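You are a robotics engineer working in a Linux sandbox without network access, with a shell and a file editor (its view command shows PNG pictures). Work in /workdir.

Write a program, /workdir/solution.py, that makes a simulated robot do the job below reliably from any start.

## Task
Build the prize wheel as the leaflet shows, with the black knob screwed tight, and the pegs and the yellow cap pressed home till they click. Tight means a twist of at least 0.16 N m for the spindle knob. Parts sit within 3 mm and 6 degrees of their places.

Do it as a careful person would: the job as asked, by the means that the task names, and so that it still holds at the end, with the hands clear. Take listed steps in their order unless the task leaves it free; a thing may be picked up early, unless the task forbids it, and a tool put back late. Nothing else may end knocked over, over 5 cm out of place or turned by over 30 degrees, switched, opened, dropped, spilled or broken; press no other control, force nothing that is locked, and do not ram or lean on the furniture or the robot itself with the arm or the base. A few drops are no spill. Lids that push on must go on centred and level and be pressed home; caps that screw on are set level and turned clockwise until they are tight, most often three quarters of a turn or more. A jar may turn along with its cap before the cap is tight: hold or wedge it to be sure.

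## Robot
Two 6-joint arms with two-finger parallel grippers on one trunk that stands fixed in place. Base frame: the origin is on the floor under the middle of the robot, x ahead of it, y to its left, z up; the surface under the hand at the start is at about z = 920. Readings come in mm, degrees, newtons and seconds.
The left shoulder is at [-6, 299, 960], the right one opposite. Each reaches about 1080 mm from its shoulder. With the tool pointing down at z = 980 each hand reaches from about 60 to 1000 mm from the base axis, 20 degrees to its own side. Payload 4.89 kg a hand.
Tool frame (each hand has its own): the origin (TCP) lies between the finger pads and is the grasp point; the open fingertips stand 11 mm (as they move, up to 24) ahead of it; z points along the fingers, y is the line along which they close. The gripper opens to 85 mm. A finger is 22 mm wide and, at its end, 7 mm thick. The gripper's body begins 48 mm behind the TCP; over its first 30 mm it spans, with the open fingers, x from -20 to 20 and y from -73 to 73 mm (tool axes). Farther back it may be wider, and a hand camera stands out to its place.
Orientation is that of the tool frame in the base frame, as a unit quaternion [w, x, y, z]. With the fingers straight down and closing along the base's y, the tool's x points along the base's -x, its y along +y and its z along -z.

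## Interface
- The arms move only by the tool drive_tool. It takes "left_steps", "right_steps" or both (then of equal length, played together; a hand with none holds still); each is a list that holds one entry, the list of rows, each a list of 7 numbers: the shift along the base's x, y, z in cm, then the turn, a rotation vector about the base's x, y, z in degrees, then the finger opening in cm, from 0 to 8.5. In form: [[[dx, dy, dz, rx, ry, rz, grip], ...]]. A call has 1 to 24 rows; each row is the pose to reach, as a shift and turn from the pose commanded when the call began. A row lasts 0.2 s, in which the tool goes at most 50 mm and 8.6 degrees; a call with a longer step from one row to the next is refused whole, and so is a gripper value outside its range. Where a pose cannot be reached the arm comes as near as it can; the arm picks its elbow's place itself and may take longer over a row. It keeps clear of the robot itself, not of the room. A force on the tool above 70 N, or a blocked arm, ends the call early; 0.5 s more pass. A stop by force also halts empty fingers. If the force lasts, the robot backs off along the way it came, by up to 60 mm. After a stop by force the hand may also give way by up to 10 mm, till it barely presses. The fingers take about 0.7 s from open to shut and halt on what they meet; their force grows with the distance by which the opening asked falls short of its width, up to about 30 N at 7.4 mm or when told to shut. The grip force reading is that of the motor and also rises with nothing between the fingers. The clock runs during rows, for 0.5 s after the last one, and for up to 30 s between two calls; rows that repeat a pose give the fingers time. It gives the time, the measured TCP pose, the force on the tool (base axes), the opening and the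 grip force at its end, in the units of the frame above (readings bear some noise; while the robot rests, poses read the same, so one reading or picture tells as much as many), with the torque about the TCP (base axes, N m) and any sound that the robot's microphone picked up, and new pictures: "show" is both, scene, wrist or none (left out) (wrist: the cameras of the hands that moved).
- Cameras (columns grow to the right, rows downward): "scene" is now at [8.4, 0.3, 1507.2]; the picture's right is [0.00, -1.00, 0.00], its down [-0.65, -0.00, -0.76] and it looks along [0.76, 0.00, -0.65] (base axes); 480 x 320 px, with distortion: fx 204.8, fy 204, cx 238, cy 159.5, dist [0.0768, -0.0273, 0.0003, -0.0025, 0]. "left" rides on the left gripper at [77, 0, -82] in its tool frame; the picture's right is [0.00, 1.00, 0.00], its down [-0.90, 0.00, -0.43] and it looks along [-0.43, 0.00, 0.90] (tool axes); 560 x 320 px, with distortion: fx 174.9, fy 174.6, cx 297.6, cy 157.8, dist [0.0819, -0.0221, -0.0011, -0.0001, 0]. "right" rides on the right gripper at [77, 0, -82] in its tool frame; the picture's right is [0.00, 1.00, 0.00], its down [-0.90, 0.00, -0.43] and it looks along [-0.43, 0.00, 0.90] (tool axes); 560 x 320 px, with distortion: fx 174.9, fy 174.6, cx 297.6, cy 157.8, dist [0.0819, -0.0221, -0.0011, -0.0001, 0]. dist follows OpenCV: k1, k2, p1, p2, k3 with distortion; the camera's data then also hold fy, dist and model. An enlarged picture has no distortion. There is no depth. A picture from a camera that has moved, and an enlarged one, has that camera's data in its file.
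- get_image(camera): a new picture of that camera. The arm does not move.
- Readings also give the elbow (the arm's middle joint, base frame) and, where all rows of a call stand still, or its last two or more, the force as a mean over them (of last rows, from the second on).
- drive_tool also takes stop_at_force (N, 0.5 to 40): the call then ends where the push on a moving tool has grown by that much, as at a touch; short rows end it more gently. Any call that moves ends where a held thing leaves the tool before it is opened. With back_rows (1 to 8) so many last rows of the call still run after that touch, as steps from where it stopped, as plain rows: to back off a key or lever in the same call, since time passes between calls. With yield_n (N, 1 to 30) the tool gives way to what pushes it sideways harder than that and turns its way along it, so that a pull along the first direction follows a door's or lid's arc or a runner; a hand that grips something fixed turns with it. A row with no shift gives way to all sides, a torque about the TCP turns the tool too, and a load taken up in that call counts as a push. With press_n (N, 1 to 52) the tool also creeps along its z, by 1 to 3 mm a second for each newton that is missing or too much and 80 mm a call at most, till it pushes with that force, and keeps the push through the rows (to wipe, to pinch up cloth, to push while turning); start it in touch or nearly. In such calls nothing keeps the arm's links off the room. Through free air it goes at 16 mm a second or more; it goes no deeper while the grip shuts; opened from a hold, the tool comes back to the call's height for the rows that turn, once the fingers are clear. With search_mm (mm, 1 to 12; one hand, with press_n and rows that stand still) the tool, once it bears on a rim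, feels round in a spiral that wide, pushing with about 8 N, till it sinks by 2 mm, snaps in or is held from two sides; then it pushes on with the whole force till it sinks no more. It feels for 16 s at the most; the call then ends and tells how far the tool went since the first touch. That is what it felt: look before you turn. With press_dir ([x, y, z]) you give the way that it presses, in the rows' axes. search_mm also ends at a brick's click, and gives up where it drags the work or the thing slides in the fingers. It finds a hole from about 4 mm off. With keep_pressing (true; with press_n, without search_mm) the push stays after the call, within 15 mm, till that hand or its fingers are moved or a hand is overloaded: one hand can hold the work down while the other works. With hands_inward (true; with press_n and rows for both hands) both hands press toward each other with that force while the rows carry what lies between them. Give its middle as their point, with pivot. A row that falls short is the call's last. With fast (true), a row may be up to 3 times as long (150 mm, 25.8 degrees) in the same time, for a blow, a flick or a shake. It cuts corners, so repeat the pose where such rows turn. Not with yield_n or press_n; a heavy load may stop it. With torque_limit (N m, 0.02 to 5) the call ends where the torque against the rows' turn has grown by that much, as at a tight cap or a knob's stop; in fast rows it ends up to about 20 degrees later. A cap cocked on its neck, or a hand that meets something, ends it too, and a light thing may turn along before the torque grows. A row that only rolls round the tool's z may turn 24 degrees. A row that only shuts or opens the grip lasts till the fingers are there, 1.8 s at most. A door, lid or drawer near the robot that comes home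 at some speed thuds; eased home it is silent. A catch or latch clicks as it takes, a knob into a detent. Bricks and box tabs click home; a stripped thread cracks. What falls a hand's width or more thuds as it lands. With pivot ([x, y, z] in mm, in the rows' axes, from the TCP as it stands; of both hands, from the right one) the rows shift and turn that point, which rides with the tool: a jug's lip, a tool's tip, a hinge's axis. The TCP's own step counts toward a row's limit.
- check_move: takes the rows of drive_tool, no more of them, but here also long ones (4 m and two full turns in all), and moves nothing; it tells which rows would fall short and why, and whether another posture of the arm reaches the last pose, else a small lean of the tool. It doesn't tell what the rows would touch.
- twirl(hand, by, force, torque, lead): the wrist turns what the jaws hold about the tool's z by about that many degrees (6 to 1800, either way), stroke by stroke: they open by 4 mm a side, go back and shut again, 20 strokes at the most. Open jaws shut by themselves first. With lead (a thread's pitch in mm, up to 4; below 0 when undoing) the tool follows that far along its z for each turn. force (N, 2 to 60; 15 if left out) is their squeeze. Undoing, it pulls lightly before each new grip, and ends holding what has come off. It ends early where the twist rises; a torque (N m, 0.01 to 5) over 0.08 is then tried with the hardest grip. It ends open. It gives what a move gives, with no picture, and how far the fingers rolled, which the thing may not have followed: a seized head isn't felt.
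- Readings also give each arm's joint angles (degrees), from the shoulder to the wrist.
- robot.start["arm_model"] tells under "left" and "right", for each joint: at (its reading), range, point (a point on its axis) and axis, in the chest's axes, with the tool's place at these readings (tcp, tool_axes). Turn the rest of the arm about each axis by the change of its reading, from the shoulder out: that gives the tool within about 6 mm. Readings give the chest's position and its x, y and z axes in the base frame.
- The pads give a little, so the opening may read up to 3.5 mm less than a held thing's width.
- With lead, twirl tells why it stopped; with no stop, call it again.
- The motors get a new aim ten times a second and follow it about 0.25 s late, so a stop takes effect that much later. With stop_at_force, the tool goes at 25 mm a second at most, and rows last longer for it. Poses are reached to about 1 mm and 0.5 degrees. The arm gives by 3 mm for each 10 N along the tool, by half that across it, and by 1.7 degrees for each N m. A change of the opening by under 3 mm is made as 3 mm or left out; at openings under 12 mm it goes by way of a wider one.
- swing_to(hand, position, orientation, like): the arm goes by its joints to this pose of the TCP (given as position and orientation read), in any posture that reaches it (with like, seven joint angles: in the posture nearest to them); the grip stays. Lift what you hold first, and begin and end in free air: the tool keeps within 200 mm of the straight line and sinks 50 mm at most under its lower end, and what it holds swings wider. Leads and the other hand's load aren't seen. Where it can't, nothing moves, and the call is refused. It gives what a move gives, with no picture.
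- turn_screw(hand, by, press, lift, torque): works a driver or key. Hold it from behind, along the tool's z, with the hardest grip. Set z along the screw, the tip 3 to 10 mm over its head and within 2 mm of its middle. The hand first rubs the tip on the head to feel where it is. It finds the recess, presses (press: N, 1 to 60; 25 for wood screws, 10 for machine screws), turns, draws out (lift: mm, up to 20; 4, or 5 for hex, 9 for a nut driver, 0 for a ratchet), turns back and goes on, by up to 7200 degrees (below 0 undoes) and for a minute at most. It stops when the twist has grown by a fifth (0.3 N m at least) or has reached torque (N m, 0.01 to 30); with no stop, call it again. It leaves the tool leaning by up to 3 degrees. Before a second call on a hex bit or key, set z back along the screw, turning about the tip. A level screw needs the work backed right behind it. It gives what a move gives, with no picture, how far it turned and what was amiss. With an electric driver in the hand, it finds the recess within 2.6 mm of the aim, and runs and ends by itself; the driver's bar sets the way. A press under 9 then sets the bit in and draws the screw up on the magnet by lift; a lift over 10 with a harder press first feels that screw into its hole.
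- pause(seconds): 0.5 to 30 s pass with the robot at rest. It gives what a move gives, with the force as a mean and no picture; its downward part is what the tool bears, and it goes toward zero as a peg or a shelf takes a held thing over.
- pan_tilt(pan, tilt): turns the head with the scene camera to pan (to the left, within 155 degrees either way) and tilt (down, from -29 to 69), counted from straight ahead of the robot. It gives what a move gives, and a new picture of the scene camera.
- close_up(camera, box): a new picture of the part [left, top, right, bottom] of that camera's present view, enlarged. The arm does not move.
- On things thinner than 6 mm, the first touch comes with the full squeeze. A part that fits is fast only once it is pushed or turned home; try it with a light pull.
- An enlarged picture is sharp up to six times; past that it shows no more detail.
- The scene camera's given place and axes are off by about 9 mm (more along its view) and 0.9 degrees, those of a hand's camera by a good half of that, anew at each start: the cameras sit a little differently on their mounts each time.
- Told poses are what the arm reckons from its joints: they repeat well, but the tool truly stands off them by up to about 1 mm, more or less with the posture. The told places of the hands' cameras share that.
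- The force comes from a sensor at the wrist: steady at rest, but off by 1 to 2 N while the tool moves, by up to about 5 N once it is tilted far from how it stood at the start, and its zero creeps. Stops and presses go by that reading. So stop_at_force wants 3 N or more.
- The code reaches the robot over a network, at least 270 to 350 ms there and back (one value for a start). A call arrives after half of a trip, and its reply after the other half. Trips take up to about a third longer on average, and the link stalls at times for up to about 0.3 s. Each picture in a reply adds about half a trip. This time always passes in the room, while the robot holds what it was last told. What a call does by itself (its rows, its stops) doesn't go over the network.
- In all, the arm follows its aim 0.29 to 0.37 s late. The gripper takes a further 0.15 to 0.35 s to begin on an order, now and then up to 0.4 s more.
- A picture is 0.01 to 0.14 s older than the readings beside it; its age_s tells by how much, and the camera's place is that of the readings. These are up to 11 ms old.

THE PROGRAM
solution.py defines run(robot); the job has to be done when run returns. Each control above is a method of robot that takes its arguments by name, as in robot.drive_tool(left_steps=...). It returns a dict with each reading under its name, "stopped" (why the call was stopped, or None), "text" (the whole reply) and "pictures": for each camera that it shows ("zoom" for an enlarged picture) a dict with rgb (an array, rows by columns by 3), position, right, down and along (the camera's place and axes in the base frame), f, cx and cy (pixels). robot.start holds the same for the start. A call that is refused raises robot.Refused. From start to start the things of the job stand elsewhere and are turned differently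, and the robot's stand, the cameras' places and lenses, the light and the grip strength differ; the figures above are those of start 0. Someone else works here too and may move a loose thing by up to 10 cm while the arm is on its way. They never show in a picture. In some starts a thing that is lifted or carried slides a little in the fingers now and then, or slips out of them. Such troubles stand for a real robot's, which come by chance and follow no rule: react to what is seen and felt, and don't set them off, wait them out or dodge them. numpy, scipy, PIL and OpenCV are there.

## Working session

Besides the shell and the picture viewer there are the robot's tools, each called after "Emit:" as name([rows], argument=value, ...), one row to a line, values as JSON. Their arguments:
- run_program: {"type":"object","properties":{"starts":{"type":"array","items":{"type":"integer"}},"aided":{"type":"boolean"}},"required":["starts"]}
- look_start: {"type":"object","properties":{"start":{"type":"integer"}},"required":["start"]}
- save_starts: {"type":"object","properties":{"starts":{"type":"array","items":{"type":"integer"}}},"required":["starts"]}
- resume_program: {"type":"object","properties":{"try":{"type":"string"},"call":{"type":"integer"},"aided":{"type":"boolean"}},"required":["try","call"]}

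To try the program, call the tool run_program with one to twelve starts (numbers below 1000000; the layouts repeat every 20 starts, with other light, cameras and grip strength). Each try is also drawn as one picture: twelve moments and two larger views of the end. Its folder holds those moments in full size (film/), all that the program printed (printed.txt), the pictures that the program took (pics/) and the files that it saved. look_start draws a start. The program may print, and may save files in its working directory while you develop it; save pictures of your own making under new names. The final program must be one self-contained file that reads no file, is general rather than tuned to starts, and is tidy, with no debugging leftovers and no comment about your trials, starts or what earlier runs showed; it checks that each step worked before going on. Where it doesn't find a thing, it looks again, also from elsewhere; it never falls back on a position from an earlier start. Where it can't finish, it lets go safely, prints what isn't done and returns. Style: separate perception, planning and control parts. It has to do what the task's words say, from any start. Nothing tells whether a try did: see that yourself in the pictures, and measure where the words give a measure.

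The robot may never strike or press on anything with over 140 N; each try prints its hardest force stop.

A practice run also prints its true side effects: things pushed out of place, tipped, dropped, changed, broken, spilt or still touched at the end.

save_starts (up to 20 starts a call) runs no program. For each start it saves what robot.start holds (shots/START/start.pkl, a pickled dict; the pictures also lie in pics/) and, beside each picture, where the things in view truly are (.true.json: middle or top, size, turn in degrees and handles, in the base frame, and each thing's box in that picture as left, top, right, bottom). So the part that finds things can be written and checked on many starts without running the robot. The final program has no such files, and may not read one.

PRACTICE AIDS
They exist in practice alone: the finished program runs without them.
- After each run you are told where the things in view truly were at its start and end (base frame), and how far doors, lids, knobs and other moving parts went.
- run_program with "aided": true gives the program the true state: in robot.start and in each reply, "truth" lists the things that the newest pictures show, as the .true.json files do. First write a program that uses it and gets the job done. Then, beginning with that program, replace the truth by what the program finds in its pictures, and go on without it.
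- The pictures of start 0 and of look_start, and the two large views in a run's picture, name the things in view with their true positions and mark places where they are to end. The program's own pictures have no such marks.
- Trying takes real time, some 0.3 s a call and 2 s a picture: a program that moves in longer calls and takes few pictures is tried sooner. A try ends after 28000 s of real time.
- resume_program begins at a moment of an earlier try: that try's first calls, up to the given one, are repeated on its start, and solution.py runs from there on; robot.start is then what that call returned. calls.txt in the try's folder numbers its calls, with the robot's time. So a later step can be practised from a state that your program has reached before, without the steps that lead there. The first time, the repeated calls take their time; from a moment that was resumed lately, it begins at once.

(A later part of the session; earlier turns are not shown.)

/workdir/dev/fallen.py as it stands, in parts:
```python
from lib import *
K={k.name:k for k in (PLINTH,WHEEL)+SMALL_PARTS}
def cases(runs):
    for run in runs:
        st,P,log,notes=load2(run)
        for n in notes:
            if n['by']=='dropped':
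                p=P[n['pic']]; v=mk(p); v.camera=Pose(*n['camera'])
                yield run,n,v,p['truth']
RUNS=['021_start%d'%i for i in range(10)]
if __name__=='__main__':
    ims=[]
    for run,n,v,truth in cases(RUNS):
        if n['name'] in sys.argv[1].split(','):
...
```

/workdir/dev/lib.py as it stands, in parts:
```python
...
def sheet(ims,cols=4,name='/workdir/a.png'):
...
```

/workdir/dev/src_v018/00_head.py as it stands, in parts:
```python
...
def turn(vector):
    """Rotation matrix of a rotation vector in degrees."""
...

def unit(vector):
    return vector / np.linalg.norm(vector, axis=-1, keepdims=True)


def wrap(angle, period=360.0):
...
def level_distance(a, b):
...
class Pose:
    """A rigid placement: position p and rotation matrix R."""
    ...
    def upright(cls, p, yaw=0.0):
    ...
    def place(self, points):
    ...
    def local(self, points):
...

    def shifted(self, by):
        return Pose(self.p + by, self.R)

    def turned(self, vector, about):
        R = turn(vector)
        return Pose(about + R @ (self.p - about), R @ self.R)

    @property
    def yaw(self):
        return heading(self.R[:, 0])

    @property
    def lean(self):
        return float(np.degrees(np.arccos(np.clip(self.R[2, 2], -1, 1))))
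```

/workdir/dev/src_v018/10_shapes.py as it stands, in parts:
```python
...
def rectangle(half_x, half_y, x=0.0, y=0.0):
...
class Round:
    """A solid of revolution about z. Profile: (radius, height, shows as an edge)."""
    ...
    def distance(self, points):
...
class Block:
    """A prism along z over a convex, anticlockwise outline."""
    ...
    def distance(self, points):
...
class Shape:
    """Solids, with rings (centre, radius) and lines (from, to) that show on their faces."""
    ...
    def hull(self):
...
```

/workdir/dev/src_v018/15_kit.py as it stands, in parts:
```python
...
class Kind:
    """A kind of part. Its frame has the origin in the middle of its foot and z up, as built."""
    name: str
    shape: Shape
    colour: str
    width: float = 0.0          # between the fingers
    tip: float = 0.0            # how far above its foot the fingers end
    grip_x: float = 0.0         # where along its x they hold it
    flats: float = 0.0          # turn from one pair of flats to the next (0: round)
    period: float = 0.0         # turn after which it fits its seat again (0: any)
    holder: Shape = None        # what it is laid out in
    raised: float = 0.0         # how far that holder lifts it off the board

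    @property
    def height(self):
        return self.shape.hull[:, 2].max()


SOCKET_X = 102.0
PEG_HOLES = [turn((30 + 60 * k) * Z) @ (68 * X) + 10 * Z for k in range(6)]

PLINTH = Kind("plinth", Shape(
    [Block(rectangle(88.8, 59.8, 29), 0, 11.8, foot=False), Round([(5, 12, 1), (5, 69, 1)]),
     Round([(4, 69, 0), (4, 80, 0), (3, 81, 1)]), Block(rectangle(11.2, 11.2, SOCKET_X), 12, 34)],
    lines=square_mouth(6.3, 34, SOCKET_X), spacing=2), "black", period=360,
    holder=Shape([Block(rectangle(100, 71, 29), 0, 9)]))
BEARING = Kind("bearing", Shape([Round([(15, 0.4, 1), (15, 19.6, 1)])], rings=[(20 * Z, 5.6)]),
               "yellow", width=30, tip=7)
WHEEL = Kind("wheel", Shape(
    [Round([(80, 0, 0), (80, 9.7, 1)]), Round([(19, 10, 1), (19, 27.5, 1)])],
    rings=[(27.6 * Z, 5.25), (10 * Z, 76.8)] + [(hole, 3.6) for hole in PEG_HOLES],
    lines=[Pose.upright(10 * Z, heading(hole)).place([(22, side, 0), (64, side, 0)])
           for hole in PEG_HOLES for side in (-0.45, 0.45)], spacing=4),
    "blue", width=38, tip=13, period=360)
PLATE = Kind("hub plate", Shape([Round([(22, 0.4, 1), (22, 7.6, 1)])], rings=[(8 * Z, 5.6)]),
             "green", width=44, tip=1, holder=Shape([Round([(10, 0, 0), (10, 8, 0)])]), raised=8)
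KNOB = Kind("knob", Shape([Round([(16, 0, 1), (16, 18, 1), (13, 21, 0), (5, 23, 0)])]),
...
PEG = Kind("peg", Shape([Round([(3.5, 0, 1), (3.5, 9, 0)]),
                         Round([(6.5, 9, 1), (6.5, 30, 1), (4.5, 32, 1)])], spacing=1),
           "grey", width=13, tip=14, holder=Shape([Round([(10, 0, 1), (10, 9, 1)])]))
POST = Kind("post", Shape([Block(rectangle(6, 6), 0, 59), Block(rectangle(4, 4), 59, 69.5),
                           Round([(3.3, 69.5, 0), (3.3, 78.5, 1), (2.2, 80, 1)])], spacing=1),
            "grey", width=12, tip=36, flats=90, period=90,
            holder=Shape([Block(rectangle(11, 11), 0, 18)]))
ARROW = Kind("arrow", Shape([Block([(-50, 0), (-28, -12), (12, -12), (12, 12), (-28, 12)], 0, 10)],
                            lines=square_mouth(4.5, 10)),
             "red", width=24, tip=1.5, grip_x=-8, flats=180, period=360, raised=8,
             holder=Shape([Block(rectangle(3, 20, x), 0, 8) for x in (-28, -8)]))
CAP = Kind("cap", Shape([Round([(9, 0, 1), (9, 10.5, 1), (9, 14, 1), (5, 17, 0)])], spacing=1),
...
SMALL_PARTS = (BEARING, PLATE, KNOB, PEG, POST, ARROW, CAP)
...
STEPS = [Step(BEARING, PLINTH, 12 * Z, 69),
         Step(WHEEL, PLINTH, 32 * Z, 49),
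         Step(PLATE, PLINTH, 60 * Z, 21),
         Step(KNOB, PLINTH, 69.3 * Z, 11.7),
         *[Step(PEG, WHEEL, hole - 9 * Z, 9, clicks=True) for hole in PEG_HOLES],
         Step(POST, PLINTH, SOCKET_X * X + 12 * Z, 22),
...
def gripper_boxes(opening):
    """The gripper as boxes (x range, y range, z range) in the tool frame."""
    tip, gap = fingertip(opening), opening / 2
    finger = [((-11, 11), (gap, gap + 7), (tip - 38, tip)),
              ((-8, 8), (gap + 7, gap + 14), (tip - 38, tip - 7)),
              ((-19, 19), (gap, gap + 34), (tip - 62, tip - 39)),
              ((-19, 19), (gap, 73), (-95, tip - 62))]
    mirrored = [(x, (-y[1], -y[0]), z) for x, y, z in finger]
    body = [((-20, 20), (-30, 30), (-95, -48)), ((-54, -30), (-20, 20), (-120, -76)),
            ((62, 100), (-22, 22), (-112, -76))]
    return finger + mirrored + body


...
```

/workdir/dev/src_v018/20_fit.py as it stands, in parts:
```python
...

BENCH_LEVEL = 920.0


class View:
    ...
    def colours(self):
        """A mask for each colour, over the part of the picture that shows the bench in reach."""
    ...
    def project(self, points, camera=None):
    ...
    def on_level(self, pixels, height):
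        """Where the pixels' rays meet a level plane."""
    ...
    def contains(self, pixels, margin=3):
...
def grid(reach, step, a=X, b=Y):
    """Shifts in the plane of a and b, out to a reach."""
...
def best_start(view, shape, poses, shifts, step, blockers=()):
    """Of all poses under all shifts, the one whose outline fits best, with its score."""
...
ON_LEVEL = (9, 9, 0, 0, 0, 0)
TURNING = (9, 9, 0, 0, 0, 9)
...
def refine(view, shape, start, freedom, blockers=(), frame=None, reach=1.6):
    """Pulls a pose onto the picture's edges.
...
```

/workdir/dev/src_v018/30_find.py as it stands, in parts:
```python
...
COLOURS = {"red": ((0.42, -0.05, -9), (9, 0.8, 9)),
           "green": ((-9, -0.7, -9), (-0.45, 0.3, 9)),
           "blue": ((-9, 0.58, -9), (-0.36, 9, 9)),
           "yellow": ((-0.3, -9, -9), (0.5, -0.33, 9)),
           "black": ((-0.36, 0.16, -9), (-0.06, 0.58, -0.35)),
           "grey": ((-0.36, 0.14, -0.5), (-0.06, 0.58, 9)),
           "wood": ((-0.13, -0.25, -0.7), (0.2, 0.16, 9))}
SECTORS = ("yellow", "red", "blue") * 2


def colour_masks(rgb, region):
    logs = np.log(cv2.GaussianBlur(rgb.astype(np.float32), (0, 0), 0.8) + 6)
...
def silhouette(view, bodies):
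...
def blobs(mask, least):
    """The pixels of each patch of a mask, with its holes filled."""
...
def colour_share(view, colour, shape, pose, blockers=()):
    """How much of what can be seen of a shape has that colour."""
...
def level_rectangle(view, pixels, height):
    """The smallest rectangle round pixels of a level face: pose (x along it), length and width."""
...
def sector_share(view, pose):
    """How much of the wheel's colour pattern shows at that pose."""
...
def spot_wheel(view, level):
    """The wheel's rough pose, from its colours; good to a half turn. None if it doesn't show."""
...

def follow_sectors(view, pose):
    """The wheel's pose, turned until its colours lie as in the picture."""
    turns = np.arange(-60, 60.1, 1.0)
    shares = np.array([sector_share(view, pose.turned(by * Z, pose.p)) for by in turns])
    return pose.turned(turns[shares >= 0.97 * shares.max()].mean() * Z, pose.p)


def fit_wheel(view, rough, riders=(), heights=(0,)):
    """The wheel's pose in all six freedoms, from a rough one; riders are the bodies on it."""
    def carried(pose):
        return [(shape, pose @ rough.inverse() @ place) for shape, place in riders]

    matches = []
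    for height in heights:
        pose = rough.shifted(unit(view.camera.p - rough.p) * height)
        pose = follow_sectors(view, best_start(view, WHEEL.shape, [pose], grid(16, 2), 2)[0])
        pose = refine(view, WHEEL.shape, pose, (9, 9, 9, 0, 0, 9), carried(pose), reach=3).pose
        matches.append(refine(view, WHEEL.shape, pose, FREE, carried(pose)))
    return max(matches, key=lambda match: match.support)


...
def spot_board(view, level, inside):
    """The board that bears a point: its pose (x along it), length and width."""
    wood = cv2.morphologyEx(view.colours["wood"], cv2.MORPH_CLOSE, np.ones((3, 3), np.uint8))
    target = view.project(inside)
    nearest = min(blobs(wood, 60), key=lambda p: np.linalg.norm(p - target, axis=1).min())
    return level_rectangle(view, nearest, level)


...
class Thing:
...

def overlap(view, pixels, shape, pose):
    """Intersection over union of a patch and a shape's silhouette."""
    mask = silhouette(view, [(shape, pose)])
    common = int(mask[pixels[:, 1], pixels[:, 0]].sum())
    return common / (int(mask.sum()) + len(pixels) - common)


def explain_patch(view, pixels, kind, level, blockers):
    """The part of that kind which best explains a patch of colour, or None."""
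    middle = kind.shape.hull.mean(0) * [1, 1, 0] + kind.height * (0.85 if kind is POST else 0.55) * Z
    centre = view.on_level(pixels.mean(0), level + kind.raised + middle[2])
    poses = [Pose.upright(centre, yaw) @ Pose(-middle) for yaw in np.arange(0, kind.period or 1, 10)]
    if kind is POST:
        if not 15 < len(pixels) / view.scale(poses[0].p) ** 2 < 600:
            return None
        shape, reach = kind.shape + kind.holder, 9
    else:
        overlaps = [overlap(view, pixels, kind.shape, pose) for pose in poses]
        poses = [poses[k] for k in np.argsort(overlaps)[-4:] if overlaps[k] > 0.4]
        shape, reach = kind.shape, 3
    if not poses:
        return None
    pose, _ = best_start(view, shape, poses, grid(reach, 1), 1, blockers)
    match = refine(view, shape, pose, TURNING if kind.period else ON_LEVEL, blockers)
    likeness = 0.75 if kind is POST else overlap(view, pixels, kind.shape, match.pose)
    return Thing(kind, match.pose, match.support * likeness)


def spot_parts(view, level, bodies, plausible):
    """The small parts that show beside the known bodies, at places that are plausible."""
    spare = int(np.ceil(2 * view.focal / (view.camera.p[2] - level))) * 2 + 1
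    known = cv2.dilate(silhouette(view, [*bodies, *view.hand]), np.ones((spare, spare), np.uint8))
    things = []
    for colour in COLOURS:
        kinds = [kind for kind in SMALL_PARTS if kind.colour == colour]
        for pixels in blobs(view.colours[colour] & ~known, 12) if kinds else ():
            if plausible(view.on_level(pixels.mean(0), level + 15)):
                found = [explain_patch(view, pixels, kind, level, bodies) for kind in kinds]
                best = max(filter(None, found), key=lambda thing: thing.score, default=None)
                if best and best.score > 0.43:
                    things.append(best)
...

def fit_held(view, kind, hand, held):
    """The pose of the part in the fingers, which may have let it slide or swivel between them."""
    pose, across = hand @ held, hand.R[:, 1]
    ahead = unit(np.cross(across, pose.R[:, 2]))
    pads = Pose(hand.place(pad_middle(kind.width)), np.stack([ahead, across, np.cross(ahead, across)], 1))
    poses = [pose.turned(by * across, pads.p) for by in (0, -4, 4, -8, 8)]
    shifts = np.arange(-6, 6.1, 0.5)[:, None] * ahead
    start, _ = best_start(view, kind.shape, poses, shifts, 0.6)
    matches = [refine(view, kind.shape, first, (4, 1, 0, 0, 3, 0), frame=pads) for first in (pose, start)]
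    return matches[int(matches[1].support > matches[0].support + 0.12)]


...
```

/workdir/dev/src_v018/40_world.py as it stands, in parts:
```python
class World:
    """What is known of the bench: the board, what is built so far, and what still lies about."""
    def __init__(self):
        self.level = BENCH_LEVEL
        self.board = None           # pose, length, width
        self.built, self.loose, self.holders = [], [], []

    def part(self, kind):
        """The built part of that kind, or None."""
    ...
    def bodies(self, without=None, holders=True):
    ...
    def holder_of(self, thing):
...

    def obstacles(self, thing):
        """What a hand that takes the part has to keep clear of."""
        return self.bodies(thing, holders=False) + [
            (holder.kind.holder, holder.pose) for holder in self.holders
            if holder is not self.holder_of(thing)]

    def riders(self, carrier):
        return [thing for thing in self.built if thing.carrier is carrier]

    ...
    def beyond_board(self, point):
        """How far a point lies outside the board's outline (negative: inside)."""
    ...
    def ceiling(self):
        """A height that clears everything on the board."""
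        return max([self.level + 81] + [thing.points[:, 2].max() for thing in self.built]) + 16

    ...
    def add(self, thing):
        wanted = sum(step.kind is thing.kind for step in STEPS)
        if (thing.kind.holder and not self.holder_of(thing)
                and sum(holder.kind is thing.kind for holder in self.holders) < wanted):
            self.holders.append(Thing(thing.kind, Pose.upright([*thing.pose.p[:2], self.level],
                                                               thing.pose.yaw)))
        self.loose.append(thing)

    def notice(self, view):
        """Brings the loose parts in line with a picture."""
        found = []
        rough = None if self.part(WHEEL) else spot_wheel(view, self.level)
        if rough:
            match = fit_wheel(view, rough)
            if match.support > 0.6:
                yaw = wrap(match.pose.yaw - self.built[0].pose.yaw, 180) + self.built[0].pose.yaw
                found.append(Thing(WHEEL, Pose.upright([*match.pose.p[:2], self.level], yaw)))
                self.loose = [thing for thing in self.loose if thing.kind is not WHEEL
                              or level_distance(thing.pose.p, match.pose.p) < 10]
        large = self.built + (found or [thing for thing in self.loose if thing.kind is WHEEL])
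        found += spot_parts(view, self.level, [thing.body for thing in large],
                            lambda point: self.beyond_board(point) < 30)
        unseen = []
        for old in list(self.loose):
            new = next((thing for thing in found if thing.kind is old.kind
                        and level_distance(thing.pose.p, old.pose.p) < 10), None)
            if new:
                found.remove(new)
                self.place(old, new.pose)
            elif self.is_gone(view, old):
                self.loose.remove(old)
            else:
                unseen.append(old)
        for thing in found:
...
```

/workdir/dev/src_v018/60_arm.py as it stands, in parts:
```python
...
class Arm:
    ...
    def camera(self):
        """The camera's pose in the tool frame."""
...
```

View /workdir/a.png

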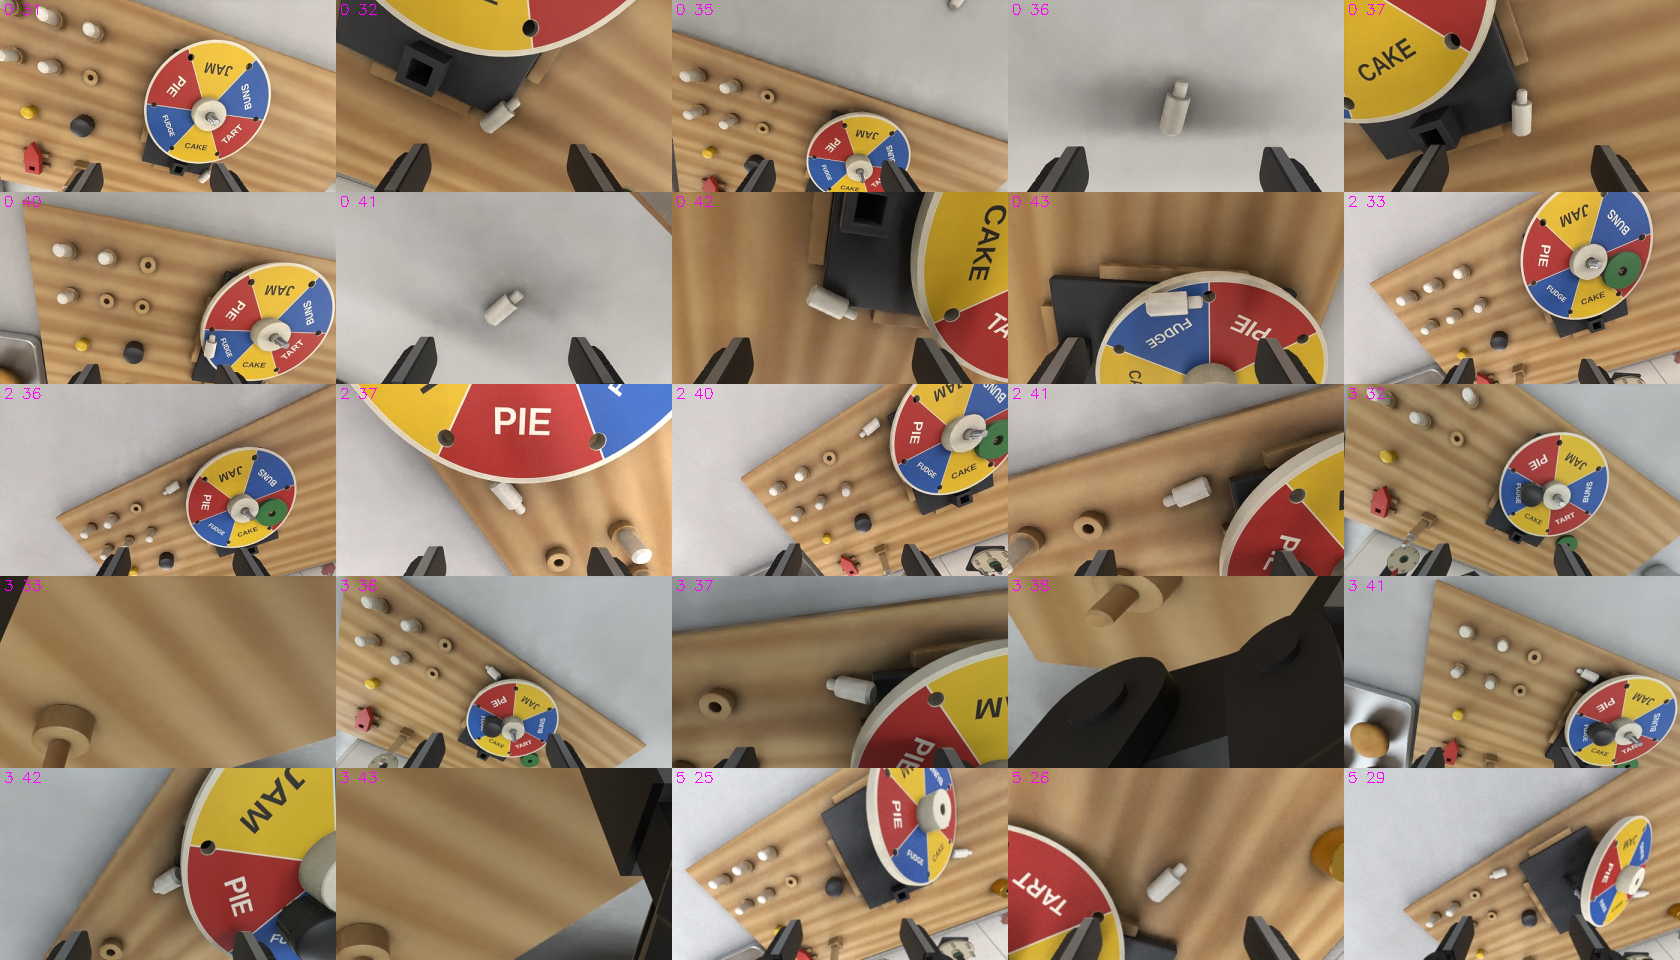

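```bash
cd /workdir && python - <<'E'
def sub(f,a,b,n=1):
    s=open(f).read(); assert a in s,(f,a); open(f,'w').write(s.replace(a,b,n))
f='src/15_kit.py'
sub(f,'''    raised: float = 0.0         # how far that holder lifts it off the board

    @property
    def height(self):
        return self.shape.hull[:, 2].max()
''','''    raised: float = 0.0         # how far that holder lifts it off the board
    two_sided: bool = False     # whether it is the same either way up

    @cached_property
    def height(self):
        return self.shape.hull[:, 2].max()

    @cached_property
    def middle(self):
        return self.shape.hull.mean(0) * [1, 1, 0] + self.height / 2 * Z

    @cached_property
    def spine(self):
        """Points 1 mm apart, midway between the lines along which the pads can touch it."""
        points = self.grip_x * X + np.arange(0.5, self.height)[:, None] * Z
        return points[np.abs(self.shape.distance(points + self.width / 2 * Y)) < 0.3]
''')
sub(f,'"yellow", width=30, tip=7)','"yellow", width=30, tip=4, two_sided=True)')
sub(f,'''"green", width=44, tip=1, holder=Shape([Round([(10, 0, 0), (10, 8, 0)])]), raised=8)''',
'''"green", width=44, tip=-4, holder=Shape([Round([(10, 0, 0), (10, 8, 0)])]),
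             raised=8, two_sided=True)''')
sub(f,'''flats=180, period=360, raised=8,
             holder=Shape([Block(rectangle(3, 20, x), 0, 8) for x in (-28, -8)]))''','''flats=180, period=360, raised=8,
             holder=Shape([Block(rectangle(3, 20, x), 0, 8) for x in (-28, -8)]), two_sided=True)''')
sub(f,'''((62, 100), (-22, 22), (-112, -76))]''','''((62, 100), (-22, 22), (-112, -76)), ((-40, 40), (-40, 40), (-290, -100))]''')

f='src/30_find.py'
s=open(f).read()
a=s.index('def follow_sectors'); b=s.index('def fit_wheel')
s=s[:a]+'''def spot_leaning_wheel(view, level):
    """Rough poses of the wheel that put the rim of its painted face where the picture has it."""
    painted = np.max([view.colours[colour] for colour in SECTORS], 0)
    painted = cv2.morphologyEx(painted, cv2.MORPH_CLOSE, np.ones((9, 9), np.uint8))
    pixels = max(blobs(painted, 2000), key=len, default=None)
    if pixels is None:
        return []
    rim = cv2.convexHull(pixels)[:, 0]
    rays = view.on_level(rim, level) - view.camera.p

    def misfit(values):
        centre, axis = values[:3] - view.camera.p, unit(np.r_[values[3:], 1])
        spots = rays * (centre @ axis / (rays @ axis))[:, None]
        return np.linalg.norm(spots - centre, axis=1) - 76.8

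    poses = []
    for slope in 0.6 * np.array([X, Y, -X, -Y]):
        start = np.r_[view.on_level(pixels.mean(0), level + 40), slope[:2]]
        values = least_squares(misfit, start, loss="cauchy", max_nfev=60).x
        face = Pose(values[:3], tipping(np.r_[values[3:], 1]))
        turned = [face @ Pose.upright(-10 * Z, yaw) for yaw in range(0, 180, 6)]
        pose = max(turned, key=lambda pose: sector_share(view, pose))
        if sector_share(view, pose) > 0.4 and pose.p[2] > level - 30:
            poses.append(pose)
    return poses


def follow_sectors(view, pose):
    """The wheel's pose, turned until its colours lie as in the picture."""
    turns = np.arange(-60, 60.1, 1.0)
    shares = np.array([sector_share(view, pose @ Pose.upright(0 * Z, by)) for by in turns])
    return pose @ Pose.upright(0 * Z, turns[shares >= 0.97 * shares.max()].mean())


'''+s[b:]
a=s.index('def overlap('); b=s.index('def fit_held')
s=s[:a]+'''def overlap(view, pixels, shape, pose):
    """Intersection over union of a patch and a shape's silhouette."""
    mask = silhouette(view, [(shape, pose)])
    common = int(mask[pixels[:, 1], pixels[:, 0]].sum())
    return common / (int(mask.sum()) + len(pixels) - common)


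def likeliest(view, pixels, shape, poses, count):
    """The poses in which a shape covers a patch best."""
    overlaps = [overlap(view, pixels, shape, pose) for pose in poses]
    return [poses[k] for k in np.argsort(overlaps)[-count:] if overlaps[k] > 0.4]


def explain_laid_out(view, pixels, kind, level, blockers):
    """The part of that kind, standing as it is laid out, which best explains a patch, or None."""
    middle = kind.middle + kind.height * (0.35 if kind is POST else 0.05) * Z
    centre = view.on_level(pixels.mean(0), level + kind.raised + middle[2])
    poses = [Pose.upright(centre, yaw) @ Pose(-middle)
             for yaw in np.arange(0, kind.period or 1, 10)]
    if kind is POST:    # its sides mirror the board, so that only its top shows as a patch
        if not 15 < len(pixels) / view.scale(poses[0].p) ** 2 < 600:
            return None
        shape, reach = kind.shape + kind.holder, 9
    else:
        poses, shape, reach = likeliest(view, pixels, kind.shape, poses, 4), kind.shape, 3
    if not poses:
        return None
    pose, _ = best_start(view, shape, poses, grid(reach, 1), 1, blockers)
    match = refine(view, shape, pose, TURNING if kind.period else ON_LEVEL, blockers)
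    likeness = 0.75 if kind is POST else overlap(view, pixels, kind.shape, match.pose)
    return Thing(kind, match.pose, match.support * likeness)


@lru_cache(maxsize=None)
def attitudes(kind):
    """Rotations in which a fallen part may come to rest."""
    leans = (0, 90) if kind is POST else (0, 20, 40) if kind is ARROW else (0, 20, 45, 70, 90)
    leans += () if kind.two_sided or kind is POST else (115, 180)
    return [turn(yaw * Z) @ turn(lean * Y) @ turn(spin * Z) for lean in leans
            for yaw in (range(0, 360, 12) if lean % 180 or kind.period else [0])
            for spin in (range(0, 360, 90) if lean and kind is ARROW else [0])]


def onto_ground(view, kind, pose, ground):
    """A pose, slid along the camera's ray until the part's lowest point is at a height."""
    middle, lowest = pose.place(kind.middle), pose.place(kind.shape.hull)[:, 2].min()
    return pose.shifted(view.on_level(view.project(middle), ground + middle[2] - lowest) - middle)


def fit_fallen(view, kind, rough, ground, blockers):
    """A fit in all six freedoms, squared with the ground where the part lies nearly flat on it."""
    pose, _ = best_start(view, kind.shape, [rough], grid(4, 0.8), 0.8, blockers)
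    for reach in (2.5, 1.6):
        free = refine(view, kind.shape, pose, (9, 9, 5, 12, 12, 12), blockers,
                      Pose(pose.place(kind.middle)), reach)
        pose = free.pose
    axis, middle = pose.R[:, 2], pose.place(kind.middle)
    excess = wrap(pose.lean, 90)
    if abs(excess) > 12:
        return free
    pose = pose.turned(excess * unit(np.cross(axis, Z) + 1e-9), middle)
    pose = onto_ground(view, kind, pose, ground)
    flat = refine(view, kind.shape, pose, TURNING, blockers, Pose(pose.place(kind.middle)))
    return flat if flat.support > free.support - 0.07 else free


def explain_fallen(view, pixels, kind, ground, blockers):
    """The part of that kind, lying anyhow on the ground, which best explains a patch, or None."""
    centre = view.on_level(pixels.mean(0), ground)
    if not 60 < len(pixels) / view.scale(centre) ** 2 < 3000:
        return None
    poses = [onto_ground(view, kind, Pose(centre - R @ kind.middle, R), ground)
             for R in attitudes(kind)]
    matches = [fit_fallen(view, kind, pose, ground, blockers)
               for pose in likeliest(view, pixels, kind.shape, poses, 5)]
    things = [Thing(kind, match.pose, match.support * overlap(view, pixels, kind.shape, match.pose))
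              for match in matches]
    return max(things, key=lambda thing: thing.score, default=None)


def backdrop(view, things, colour):
    """Where the things may show a colour; a part that lies on their flat faces stands out."""
    mask, rest = np.zeros(view.rgb.shape[:2], np.uint8), []
    for thing in things:
        solids, faces = thing.kind.shape.solids, []
        if thing.kind is PLINTH:
            faces = [(solids[0], "black")]
        elif thing.kind is WHEEL:
            faces = [(solids[0], colour), *zip(SECTOR_FACES, SECTORS)]
        for solid, paint in faces:
            mask[silhouette(view, [(Shape([solid]), thing.pose)]) > 0] = paint == colour
        rest.append((Shape(solids[bool(faces):]), thing.pose))
    return mask | silhouette(view, [*rest, *view.hand])


def specks(view, level):
    """A mask of what stands out from a plain grey ground by its light and shade alone."""
    scale = view.focal / (view.camera.p[2] - level)
    light = np.uint8(cv2.GaussianBlur(view.lab[..., 0], (0, 0), 0.8) * 2.5)
    plain = cv2.medianBlur(light, int(20 * scale) * 2 + 1)
    odd = np.uint8(cv2.absdiff(light, plain) > 10) & view.colours["grey"]
    return cv2.morphologyEx(odd, cv2.MORPH_CLOSE, disc(3 * scale))


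def disc(radius):
    return cv2.getStructuringElement(cv2.MORPH_ELLIPSE, (int(np.ceil(radius)) * 2 + 1,) * 2)


def patches(view, level, things, colour, fallen):
    """The patches of a colour that the known things do not account for."""
    scale = view.focal / (view.camera.p[2] - level)
    if not fallen:
        known = silhouette(view, [thing.body for thing in things] + view.hand)
        return list(blobs(view.colours[colour] & ~cv2.dilate(known, disc(2 * scale)), 12))
    unknown = ~cv2.dilate(backdrop(view, things, colour), disc(1.5 * scale))
    masks = [view.colours[colour]] + [specks(view, level)] * (colour == "grey")
    return [pixels for mask in masks
            for pixels in blobs(cv2.morphologyEx(mask & unknown, cv2.MORPH_OPEN, disc(1.5 * scale)), 12)]


def fit_resting(view, thing, levels, blockers):
    """A close fit of a part that stands on one of the levels."""
    kind, matches = thing.kind, []
    lean = 2 * (kind in (PEG, POST))
    for level in levels:
        pose = onto_ground(view, kind, thing.pose, level)
        pose, _ = best_start(view, kind.shape, [pose], grid(4, 0.6), 0.6, blockers)
        freedom = (9, 9, 0, lean, lean, 9 * bool(kind.period))
        matches.append(refine(view, kind.shape, pose, freedom, blockers))
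    return max(matches, key=lambda match: match.support)


def fit_on_seat(view, step, seat, blockers):
    """The pose of a part that rests on its seat or on the way down to it, or None."""
    kind = step.kind
    turns = range(0, 360, 10) if kind in (ARROW, WHEEL) else [0]
    shifts = np.arange(0, step.depth + 1, 0.7)[:, None] * Z
    pose, _ = best_start(view, kind.shape, [seat.turned(by * Z, seat.p) for by in turns],
                         shifts, 0.7, blockers)
    match = refine(view, kind.shape, pose, (1, 1, 4, 3, 3, 9 * bool(kind.period)), blockers)
    shown = colour_share(view, kind.colour, kind.shape, match.pose) > 0.15
    there = level_distance(match.pose.p, seat.p) < 3 and match.support > 0.5
    return match.pose if shown and there else None


'''+s[b:]
s=s.replace('''SECTORS = ("yellow", "red", "blue") * 2
''','''SECTORS = ("yellow", "red", "blue") * 2
SECTOR_FACES = [Block([(0, 0)] + [(turn((60 * k + by) * Z) @ (76 * X))[:2] for by in range(-30, 31, 10)],
                      9, 10) for k in range(6)]
''')
open(f,'w').write(s)
sub('src/00_head.py','''def unit(vector):''','''def tipping(axis):
    """The least rotation that takes z to an axis."""
    normal = np.cross(Z, axis)
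    angle = np.degrees(np.arctan2(np.linalg.norm(normal), axis[2]))
    return turn(angle * unit(normal + 1e-12 * Y))


def unit(vector):''')

f='src/40_world.py'
s=open(f).read()
s=s.replace('''        self.built, self.loose, self.holders = [], [], []
''','''        self.built, self.loose, self.holders = [], [], []
        self.strays = set()         # the kinds that may lie anywhere and any way up
''')
a=s.index('    def obstacles'); b=s.index('    def riders')
s=s[:a]+'''    def obstacles(self, thing=None):
        """What a hand that takes the part has to keep clear of, with what may stand off the board."""
        pose, length, width = self.board
        beside = [Block(rectangle(200, width, way * (length / 2 + 250)), -20, 70) for way in (-1, 1)]
        behind = Block(rectangle(length, 200, 0, width / 2 + 275), -20, 400)
        own = thing and self.holder_of(thing)
        return (self.bodies(thing, holders=False)
                + [(holder.kind.holder, holder.pose) for holder in self.holders if holder is not own]
                + [(Shape([block]), pose) for block in (*beside, behind)])

    def faces(self):
        """The level faces that a part can lie on, from the top down: (height, test of a point)."""
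        def covers(thing):
            solid = thing.kind.shape.solids[0]
            return lambda point: solid.distance(thing.pose.local(point) * [1, 1, 0] + 5 * Z) < 0

        large = [thing for thing in self.built + self.loose
                 if thing.kind in (WHEEL, PLINTH) and thing.pose.lean < 8]
        faces = [(thing.pose.p[2] + (10 if thing.kind is WHEEL else 12), covers(thing))
                 for thing in large]
        return (sorted(faces, key=lambda face: -face[0])
                + [(self.level, lambda point: self.beyond_board(point) < 0),
                   (self.level - BOARD_THICKNESS, lambda point: True)])

    def ground(self, thing):
        """The height of the face under a part."""
        foot = thing.pose.place(thing.kind.middle) - 3 * Z
        return next((height for height, covers in self.faces() if height < foot[2] and covers(foot)),
                    self.level - BOARD_THICKNESS)

    def ground_seen(self, view, pixel):
        """The height of the face on which a part at that pixel would lie."""
        return next(height for height, covers in self.faces()
                    if covers(view.on_level(pixel, height + 7)))

'''+s[b:]
s=s.replace('''        return max([self.level + 81] + [thing.points[:, 2].max() for thing in self.built]) + 16''',
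'''        tops = [thing.points[:, 2].max() for thing in self.built + self.loose]
        return max([self.level + 81, *tops]) + 16''')
s=s.replace('''        if (thing.kind.holder and not self.holder_of(thing)
''','''        if (thing.kind.holder and thing.kind not in self.strays and not self.holder_of(thing)
''')
a=s.index('    def notice'); b=s.index('        unseen = []')
s=s[:a]+'''    def see_wheel(self, view):
        """The loose wheel as a picture shows it, or None."""
        roughs = [spot_wheel(view, self.level)]
        if WHEEL in self.strays:
            roughs += spot_leaning_wheel(view, self.level)
            roughs += [thing.pose for thing in self.loose if thing.kind is WHEEL]
        matches = [fit_wheel(view, rough) for rough in roughs if rough]
        best = max(matches, key=lambda match: match.support, default=None)
        if not best or best.support < 0.6:
            return None
        pose = best.pose
        if WHEEL not in self.strays or (pose.lean < 2 and abs(pose.p[2] - self.level) < 3):
            pose = Pose.upright([*pose.p[:2], self.level], pose.yaw)
        if abs(wrap(pose.yaw - self.built[0].pose.yaw)) > 90:
            pose = pose @ Pose.upright(0 * Z, 180)
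        return Thing(WHEEL, pose)

    def explain(self, view, pixels, kinds, blockers):
        """The small part of one of the kinds that a patch shows, or None."""
        beyond = self.beyond_board(view.on_level(pixels.mean(0), self.level + 15))
        things = [explain_laid_out(view, pixels, kind, self.level, blockers)
                  for kind in kinds if beyond < 30]
        if not any(thing and thing.score > 0.7 for thing in things):
            ground = self.ground_seen(view, pixels.mean(0))
            things += [explain_fallen(view, pixels, kind, ground, blockers)
                       for kind in kinds if kind in self.strays and beyond < 250]
        best = max(filter(None, things), key=lambda thing: thing.score, default=None)
        return best if best and best.score > 0.43 else None

    def see_small_parts(self, view, large):
        """The small parts that a picture shows, beside the large things or on them."""
        wanted = {step.kind for step in STEPS[len(self.built) - 1:]}
        blockers, things = [thing.body for thing in large], []
        for colour in COLOURS:
            kinds = [kind for kind in SMALL_PARTS if kind.colour == colour and kind in wanted]
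            fallen = any(kind in self.strays for kind in kinds)
            for pixels in patches(view, self.level, large, colour, fallen) if kinds else ():
                things.append(self.explain(view, pixels, kinds, blockers))
        distinct = []
        for thing in sorted(filter(None, things), key=lambda thing: -thing.score):
            if all(level_distance(thing.centre, other.centre) > 12 for other in distinct):
                distinct.append(thing)
        return distinct

    def notice(self, view):
        """Brings the loose parts in line with a picture."""
        wheel = None if self.part(WHEEL) else self.see_wheel(view)
        found = [wheel] if wheel else []
        large = self.built + (found or [thing for thing in self.loose if thing.kind is WHEEL])
        found += self.see_small_parts(view, large)
'''+s[b:]
s=s.replace("and level_distance(thing.pose.p, old.pose.p) < 10), None)","and level_distance(thing.centre, old.centre) < 10), None)")
open(f,'w').write(s)
sub('src/20_fit.py','BENCH_LEVEL = 920.0\n','BENCH_LEVEL = 920.0\nBOARD_THICKNESS = 20.0\n')
sub('src/30_find.py','''    @property
    def points(self):''','''    @property
    def centre(self):
        return self.pose.place(self.kind.middle)

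    @property
    def points(self):''')
sub('src/30_find.py','''    """The board that bears a point: its pose (x along it), length and width."""''','''    """The board that bears a point: its pose (x along it, y away from the robot) and its size."""''')
sub('src/30_find.py','''    return level_rectangle(view, nearest, level)''','''    pose, length, width = level_rectangle(view, nearest, level)
    return pose @ Pose.upright(0 * Z, 180 * (pose.R[:, 1] @ pose.p < 0)), length, width''')
E
cat > dev/t9.py <<'E'
"""stray perception on the drop data set"""
from fallen import *
import time
NAMES={'hub plate':'hub plate','bearing':'brass bearing','wheel':'painted wheel','knob':'spindle knob','peg':'wheel peg','post':'pointer post','arrow':'pointer arrow','cap':'pointer cap'}
def world_of(n):
    w=World(); w.level=n['level']; b=n['board']; P=Pose(b[0],b[1]); w.board=(P@Pose.upright(0*Z,180*(P.R[:,1]@P.p<0)),b[2],b[3])
    w.built=[Thing(K[a],Pose(p,R)) for a,p,R in n['built']]; w.holders=[Thing(K[a],Pose(p,R)) for a,p,R in n['holders']]
    w.strays={K[n['name']]}; return w
def one(case):
    run,n,v,truth=case; kind=K[n['name']]; w=world_of(n)
    wh=w.part(WHEEL)
    if wh: wh.pose=refine(v,WHEEL.shape,follow_sectors(v,wh.pose),TURNING,reach=3).pose
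    t0=time.time(); w.notice(v); dt=time.time()-t0
    out=[]; used=set()
    for t in truth:
        if t['name']!=NAMES[kind.name]: continue
        c=np.array(t['centre'],float)
        if not v.contains(v.project(c),8): continue
        best=min((x for x in w.loose if x.kind is kind),key=lambda x:np.linalg.norm(x.centre-c),default=None)
        d=best and np.linalg.norm(best.centre-c)
        if best and d<15:
            used.add(id(best))
            if kind is not PEG or t['tilt']>2 or best.pose.lean>4: out.append('t%d:l%d d%.0f s%.2f'%(t['tilt'],best.pose.lean,d,best.score))
        elif kind is not PEG or t['tilt']>2: out.append('t%d:MISS z%d'%(t['tilt'],c[2]-w.level))
    for x in w.loose:
        near=min([np.linalg.norm(x.centre-np.array(t['centre'])) for t in truth if t['name']==NAMES[x.kind.name]]+[99])
        if near>15 and x.kind is kind: out.append('FALSE %s l%d s%.2f'%(x.kind.name,x.pose.lean,x.score))
    return '%s/%d h%d %s (%.0fs)'%(run[9:],n['pic'],v.camera.p[2]-w.level,' '.join(out),dt) if out else ''
if __name__=='__main__':
    from multiprocessing import Pool
    cv2.setNumThreads(1)
    for name in sys.argv[1].split(','):
        cs=[c for c in cases(RUNS) if c[1]['name']==name]
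        with Pool(6) as p: print(name,':',' | '.join(filter(None,p.map(one,cs))))
E
cd dev && nproc && OMP_NUM_THREADS=1 python t9.py "bearing,wheel,hub plate,knob,arrow,cap,post,peg"
```

```text
2
bearing : 1/10 h239 t0:l0 d1 s0.81 (2s) | 1/11 h136 t0:l0 d1 s0.89 (3s) | 4/10 h239 t180:l0 d14 s0.84 (3s) | 4/11 h148 t180:l0 d2 s0.73 (3s) | 5/10 h238 t0:l0 d2 s0.77 (1s) | 5/11 h135 t0:l0 d2 s0.77 (1s) | 7/10 h239 t0:l0 d14 s0.82 (2s) | 7/11 h148 t0:MISS z22 (2s)
wheel : 1/14 h239 t4:l4 d1 s1.00 (3s) | 4/14 h239 t5:l4 d2 s1.00 (4s) | 5/14 h238 t41:l41 d1 s1.00 (3s) | 7/14 h240 t5:l4 d1 s1.00 (3s)
hub plate : 0/18 h239 t0:l0 d2 s0.86 (2s) | 0/19 h130 t0:l0 d2 s0.84 (3s) | 1/17 h239 t4:MISS z22 (6s) | 1/18 h148 t4:l12 d3 s0.60 (11s) | 2/18 h239 t0:l0 d3 s0.82 (2s) | 2/19 h172 t0:l0 d3 s0.79 (3s) | 3/18 h239 t0:l0 d2 s0.89 (2s) | 3/19 h130 t0:l0 d2 s0.87 (2s) | 4/17 h239 t166:l144 d5 s0.64 (5s) | 4/18 h158 t166:l16 d2 s0.90 (8s) | 5/17 h238 t0:l0 d2 s0.79 (1s) | 5/18 h138 t0:l0 d2 s0.81 (0s) | 6/18 h239 t0:l0 d1 s0.71 (3s) | 6/19 h171 t0:l0 d1 s0.80 (2s) | 7/17 h239 t0:l0 d1 s0.77 (1s) | 7/18 h138 t0:l0 d1 s0.85 (1s) | 8/18 h238 t0:l0 d1 s0.89 (2s) | 8/19 h129 t0:l0 d1 s0.89 (3s) | 9/18 h239 t0:l0 d1 s0.88 (3s) | 9/19 h130 t0:l0 d1 s0.87 (2s)
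knob : 0/27 h239 t0:l0 d2 s0.61 FALSE knob l128 s0.44 (8s) | 0/28 h136 t0:l0 d3 s0.63 (5s) | 2/28 h238 t0:l0 d1 s0.62 FALSE knob l138 s0.44 (12s) | 2/29 h136 t0:l0 d1 s0.63 (6s) | 3/28 h239 t0:l90 d6 s0.48 (6s) | 3/29 h178 t0:l0 d1 s0.83 (3s) | 5/21 h238 t0:l0 d1 s0.61 (6s) | 5/22 h136 t0:l0 d1 s0.64 (3s) | 6/28 h239 t0:l0 d1 s0.61 (8s) | 6/29 h136 t0:l0 d1 s0.66 (4s) | 8/22 h239 t0:l0 d1 s0.58 (7s) | 8/23 h136 t0:l0 d1 s0.68 (2s) | 9/27 h238 t0:l0 d1 s0.63 (6s) | 9/28 h136 t0:l0 d1 s0.62 (4s)
arrow : 0/51 h239 t39:l37 d9 s0.89 (3s) | 0/52 h135 t39:l37 d6 s0.92 (3s) | 2/49 h239 t0:l0 d2 s0.88 (5s) | 2/50 h129 t0:l5 d3 s0.76 (5s) | 3/50 h238 t0:l9 d4 s0.92 (4s) | 3/51 h130 t0:l0 d2 s0.86 (2s) | 6/48 h239 t0:MISS z4 FALSE arrow l24 s0.88 (4s) | 6/49 h129 t0:l1 d4 s0.88 (2s) | 8/48 h239 t0:l0 d5 s0.78 (2s) | 8/49 h142 t0:l0 d3 s0.79 (2s) | 9/48 h238 t160:l17 d7 s0.89 (2s) | 9/49 h133 t160:l20 d2 s0.93 (1s)
cap : 0/55 h239 t0:l0 d2 s0.82 (2s) | 0/56 h133 t0:l0 d2 s0.86 (2s) | 2/53 h239 t0:l0 d1 s0.70 (5s) | 2/54 h132 t0:l0 d1 s0.78 (3s) | 3/56 h239 t0:l0 d0 s0.76 (5s) | 3/57 h133 t0:l0 d0 s0.83 (0s) | 6/52 h239 t87:l39 d3 s0.73 (5s) | 6/53 h133 t87:MISS z8 (0s) | 8/52 h239 t180:l0 d2 s0.85 (4s) | 8/53 h132 t180:l0 d2 s0.80 (2s) | 9/52 h239 t87:l18 d6 s0.83 (3s) | 9/53 h134 t87:l86 d1 s0.78 (2s)
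post : 0/47 h239 t93:l87 d5 s0.65 (20s) | 0/48 h148 t93:MISS z22 FALSE post l110 s0.45 (18s) | 2/44 h239 t90:l89 d2 s0.84 (22s) | 2/45 h133 t90:MISS z7 FALSE post l102 s0.51 (19s) | 3/46 h239 t0:l0 d1 s0.51 FALSE post l0 s0.43 (26s) | 3/47 h165 t0:l0 d0 s0.44 (12s) | 6/43 h239 t90:MISS z6 (19s) | 6/44 h131 t90:MISS z6 FALSE post l89 s0.45 (11s) | 8/44 h239 t90:l98 d9 s0.85 (18s) | 8/45 h129 t90:l90 d1 s0.57 (8s) | 9/44 h239 t90:MISS z5 FALSE post l78 s0.82 (14s) | 9/45 h130 t90:l89 d1 s0.55 (10s)
peg : 0/31 h239 t91:l117 d5 s0.55 FALSE peg l90 s0.84 FALSE peg l89 s0.63 (44s) | 0/32 h143 t91:l90 d2 s0.74 (6s) | 0/35 h240 t0:l13 d9 s0.65 FALSE peg l74 s0.65 FALSE peg l18 s0.57 (35s) | 0/36 h112 t90:MISS z-13 (2s) | 0/37 h143 t91:l90 d2 s0.83 (7s) | 0/40 h239 t90:MISS z47 FALSE peg l108 s0.58 (24s) | 0/41 h112 t90:MISS z-13 (0s) | 0/42 h143 t91:l90 d2 s0.75 (6s) | 0/43 h172 t90:l90 d2 s0.71 (8s) | 2/33 h239 t0:l12 d8 s0.73 t0:l112 d14 s0.72 t0:l15 d11 s0.72 FALSE peg l52 s0.60 (46s) | 2/36 h239 t90:l58 d5 s0.73 t0:l16 d5 s0.62 FALSE peg l111 s0.88 FALSE peg l90 s0.58 FALSE peg l112 s0.53 FALSE peg l42 s0.49 FALSE peg l31 s0.43 FALSE peg l110 s0.43 (52s) | 2/37 h133 t90:l85 d3 s0.70 (14s) | 2/40 h239 t90:l86 d9 s0.92 t0:l61 d13 s0.68 FALSE peg l111 s0.49 FALSE peg l65 s0.48 (47s) | 2/41 h133 t90:l90 d2 s0.80 (16s) | 3/32 h239 FALSE peg l37 s0.64 FALSE peg l89 s0.62 FALSE peg l89 s0.61 (31s) | 3/36 h239 t58:l46 d1 s0.75 t0:l59 d5 s0.69 FALSE peg l37 s0.53 (33s) | 3/37 h136 t58:l55 d2 s0.81 (9s) | 3/38 h121 t180:MISS z-3 (1s) | 3/41 h239 t58:l61 d4 s0.88 t0:l16 d6 s0.72 (23s) | 3/42 h136 t58:l49 d1 s0.61 (12s) | 5/25 h239 t0:l14 d10 s0.71 t90:l89 d11 s0.76 t0:l18 d8 s0.61 t0:l23 d8 s0.60 FALSE peg l48 s0.70 FALSE peg l39 s0.70 FALSE peg l99 s0.46 (45s) | 5/26 h132 t90:l106 d3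 s0.79 (17s) | 5/29 h239 t90:l102 d10 s0.81 t90:MISS z7 FALSE peg l54 s0.46 (34s) | 5/30 h133 t90:l110 d9 s0.79 (6s) | 5/31 h132 t90:l90 d2 s0.84 (9s) | 5/34 h238 t90:l89 d2 s0.87 t0:l14 d8 s0.69 t90:l90 d2 s0.80 FALSE peg l96 s0.51 (33s) | 5/35 h133 t90:l90 d2 s0.82 (11s) | 5/36 h132 t90:l90 d1 s0.77 FALSE peg l41 s0.48 FALSE peg l74 s0.45 FALSE peg l39 s0.45 (22s) | 5/37 h133 t90:l90 d2 s0.76 t90:l90 d1 s0.77 FALSE peg l44 s0.49 (15s) | 6/33 h239 FALSE peg l62 s0.46 FALSE peg l44 s0.46 (36s) | 6/36 h239 t0:l29 d8 s0.76 t0:l116 d5 s0.75 t0:l110 d2 s0.73 FALSE peg l42 s0.71 (41s) | 6/39 h239 t90:MISS z48 t0:l113 d2 s0.68 FALSE peg l54 s0.62 FALSE peg l108 s0.62 (37s) | 6/40 h173 t90:l76 d2 s0.61 (10s) | 8/26 h238 t89:MISS z-10 FALSE peg l42 s0.70 FALSE peg l41 s0.66 FALSE peg l41 s0.64 FALSE peg l48 s0.62 FALSE peg l122 s0.46 (33s) | 8/27 h115 t90:MISS z-12 FALSE peg l107 s0.56 FALSE peg l50 s0.53 (12s) | 8/30 h239 t0:l117 d6 s0.72 t90:MISS z-12 t0:l112 d4 s0.74 FALSE peg l39 s0.73 FALSE peg l71 s0.63 (35s) | 8/31 h113 t90:MISS z-12 (8s) | 8/34 h239 t90:l90 d1 s0.90 t0:l64 d12 s0.71 (29s) | 8/35 h113 t90:l111 d6 s0.45 FALSE peg l42 s0.53 (9s) | 8/36 h132 t90:l90 d2 s0.81 (8s) | 9/31 h239 t0:l15 d4 s0.70 (28s) | 9/34 h239 t90:MISS z-13 t0:l12 d5 s0.66 t0:l13 d8 s0.70 (15s) | 9/35 h111 t90:MISS z-13 (5s) | 9/38 h239 t90:l73 d6 s0.75 (14s) | 9/39 h112 t90:MISS z-13 (2s) | 9/40 h132 t90:l89 d0 s0.83 (10s)
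```

```bash
cd /workdir/dev && cat > t10.py <<'E'
from t9 import *
ims=[]
for a in sys.argv[1:]:
    r,i=a.split('/')
    for run,n,v,truth in cases(['021_start'+r]):
        if n['pic']!=int(i): continue
        kind=K[n['name']]; w=world_of(n); im=v.rgb.copy()
        for px in patches(v,w.level,w.built,kind.colour,True):
            m=np.zeros(im.shape[:2],np.uint8); m[px[:,1],px[:,0]]=1
            cv2.drawContours(im,cv2.findContours(m,cv2.RETR_EXTERNAL,cv2.CHAIN_APPROX_NONE)[0],-1,(255,0,255),1)
        cv2.putText(im,a,(3,14),0,.5,(255,0,255),1); ims.append(im)
sheet(ims,3)
E
python t10.py 0/48 2/45 6/44 6/43 6/53 7/11 0/36 8/31 9/39 8/53 8/26 2/36
```

```text
(no output)
```

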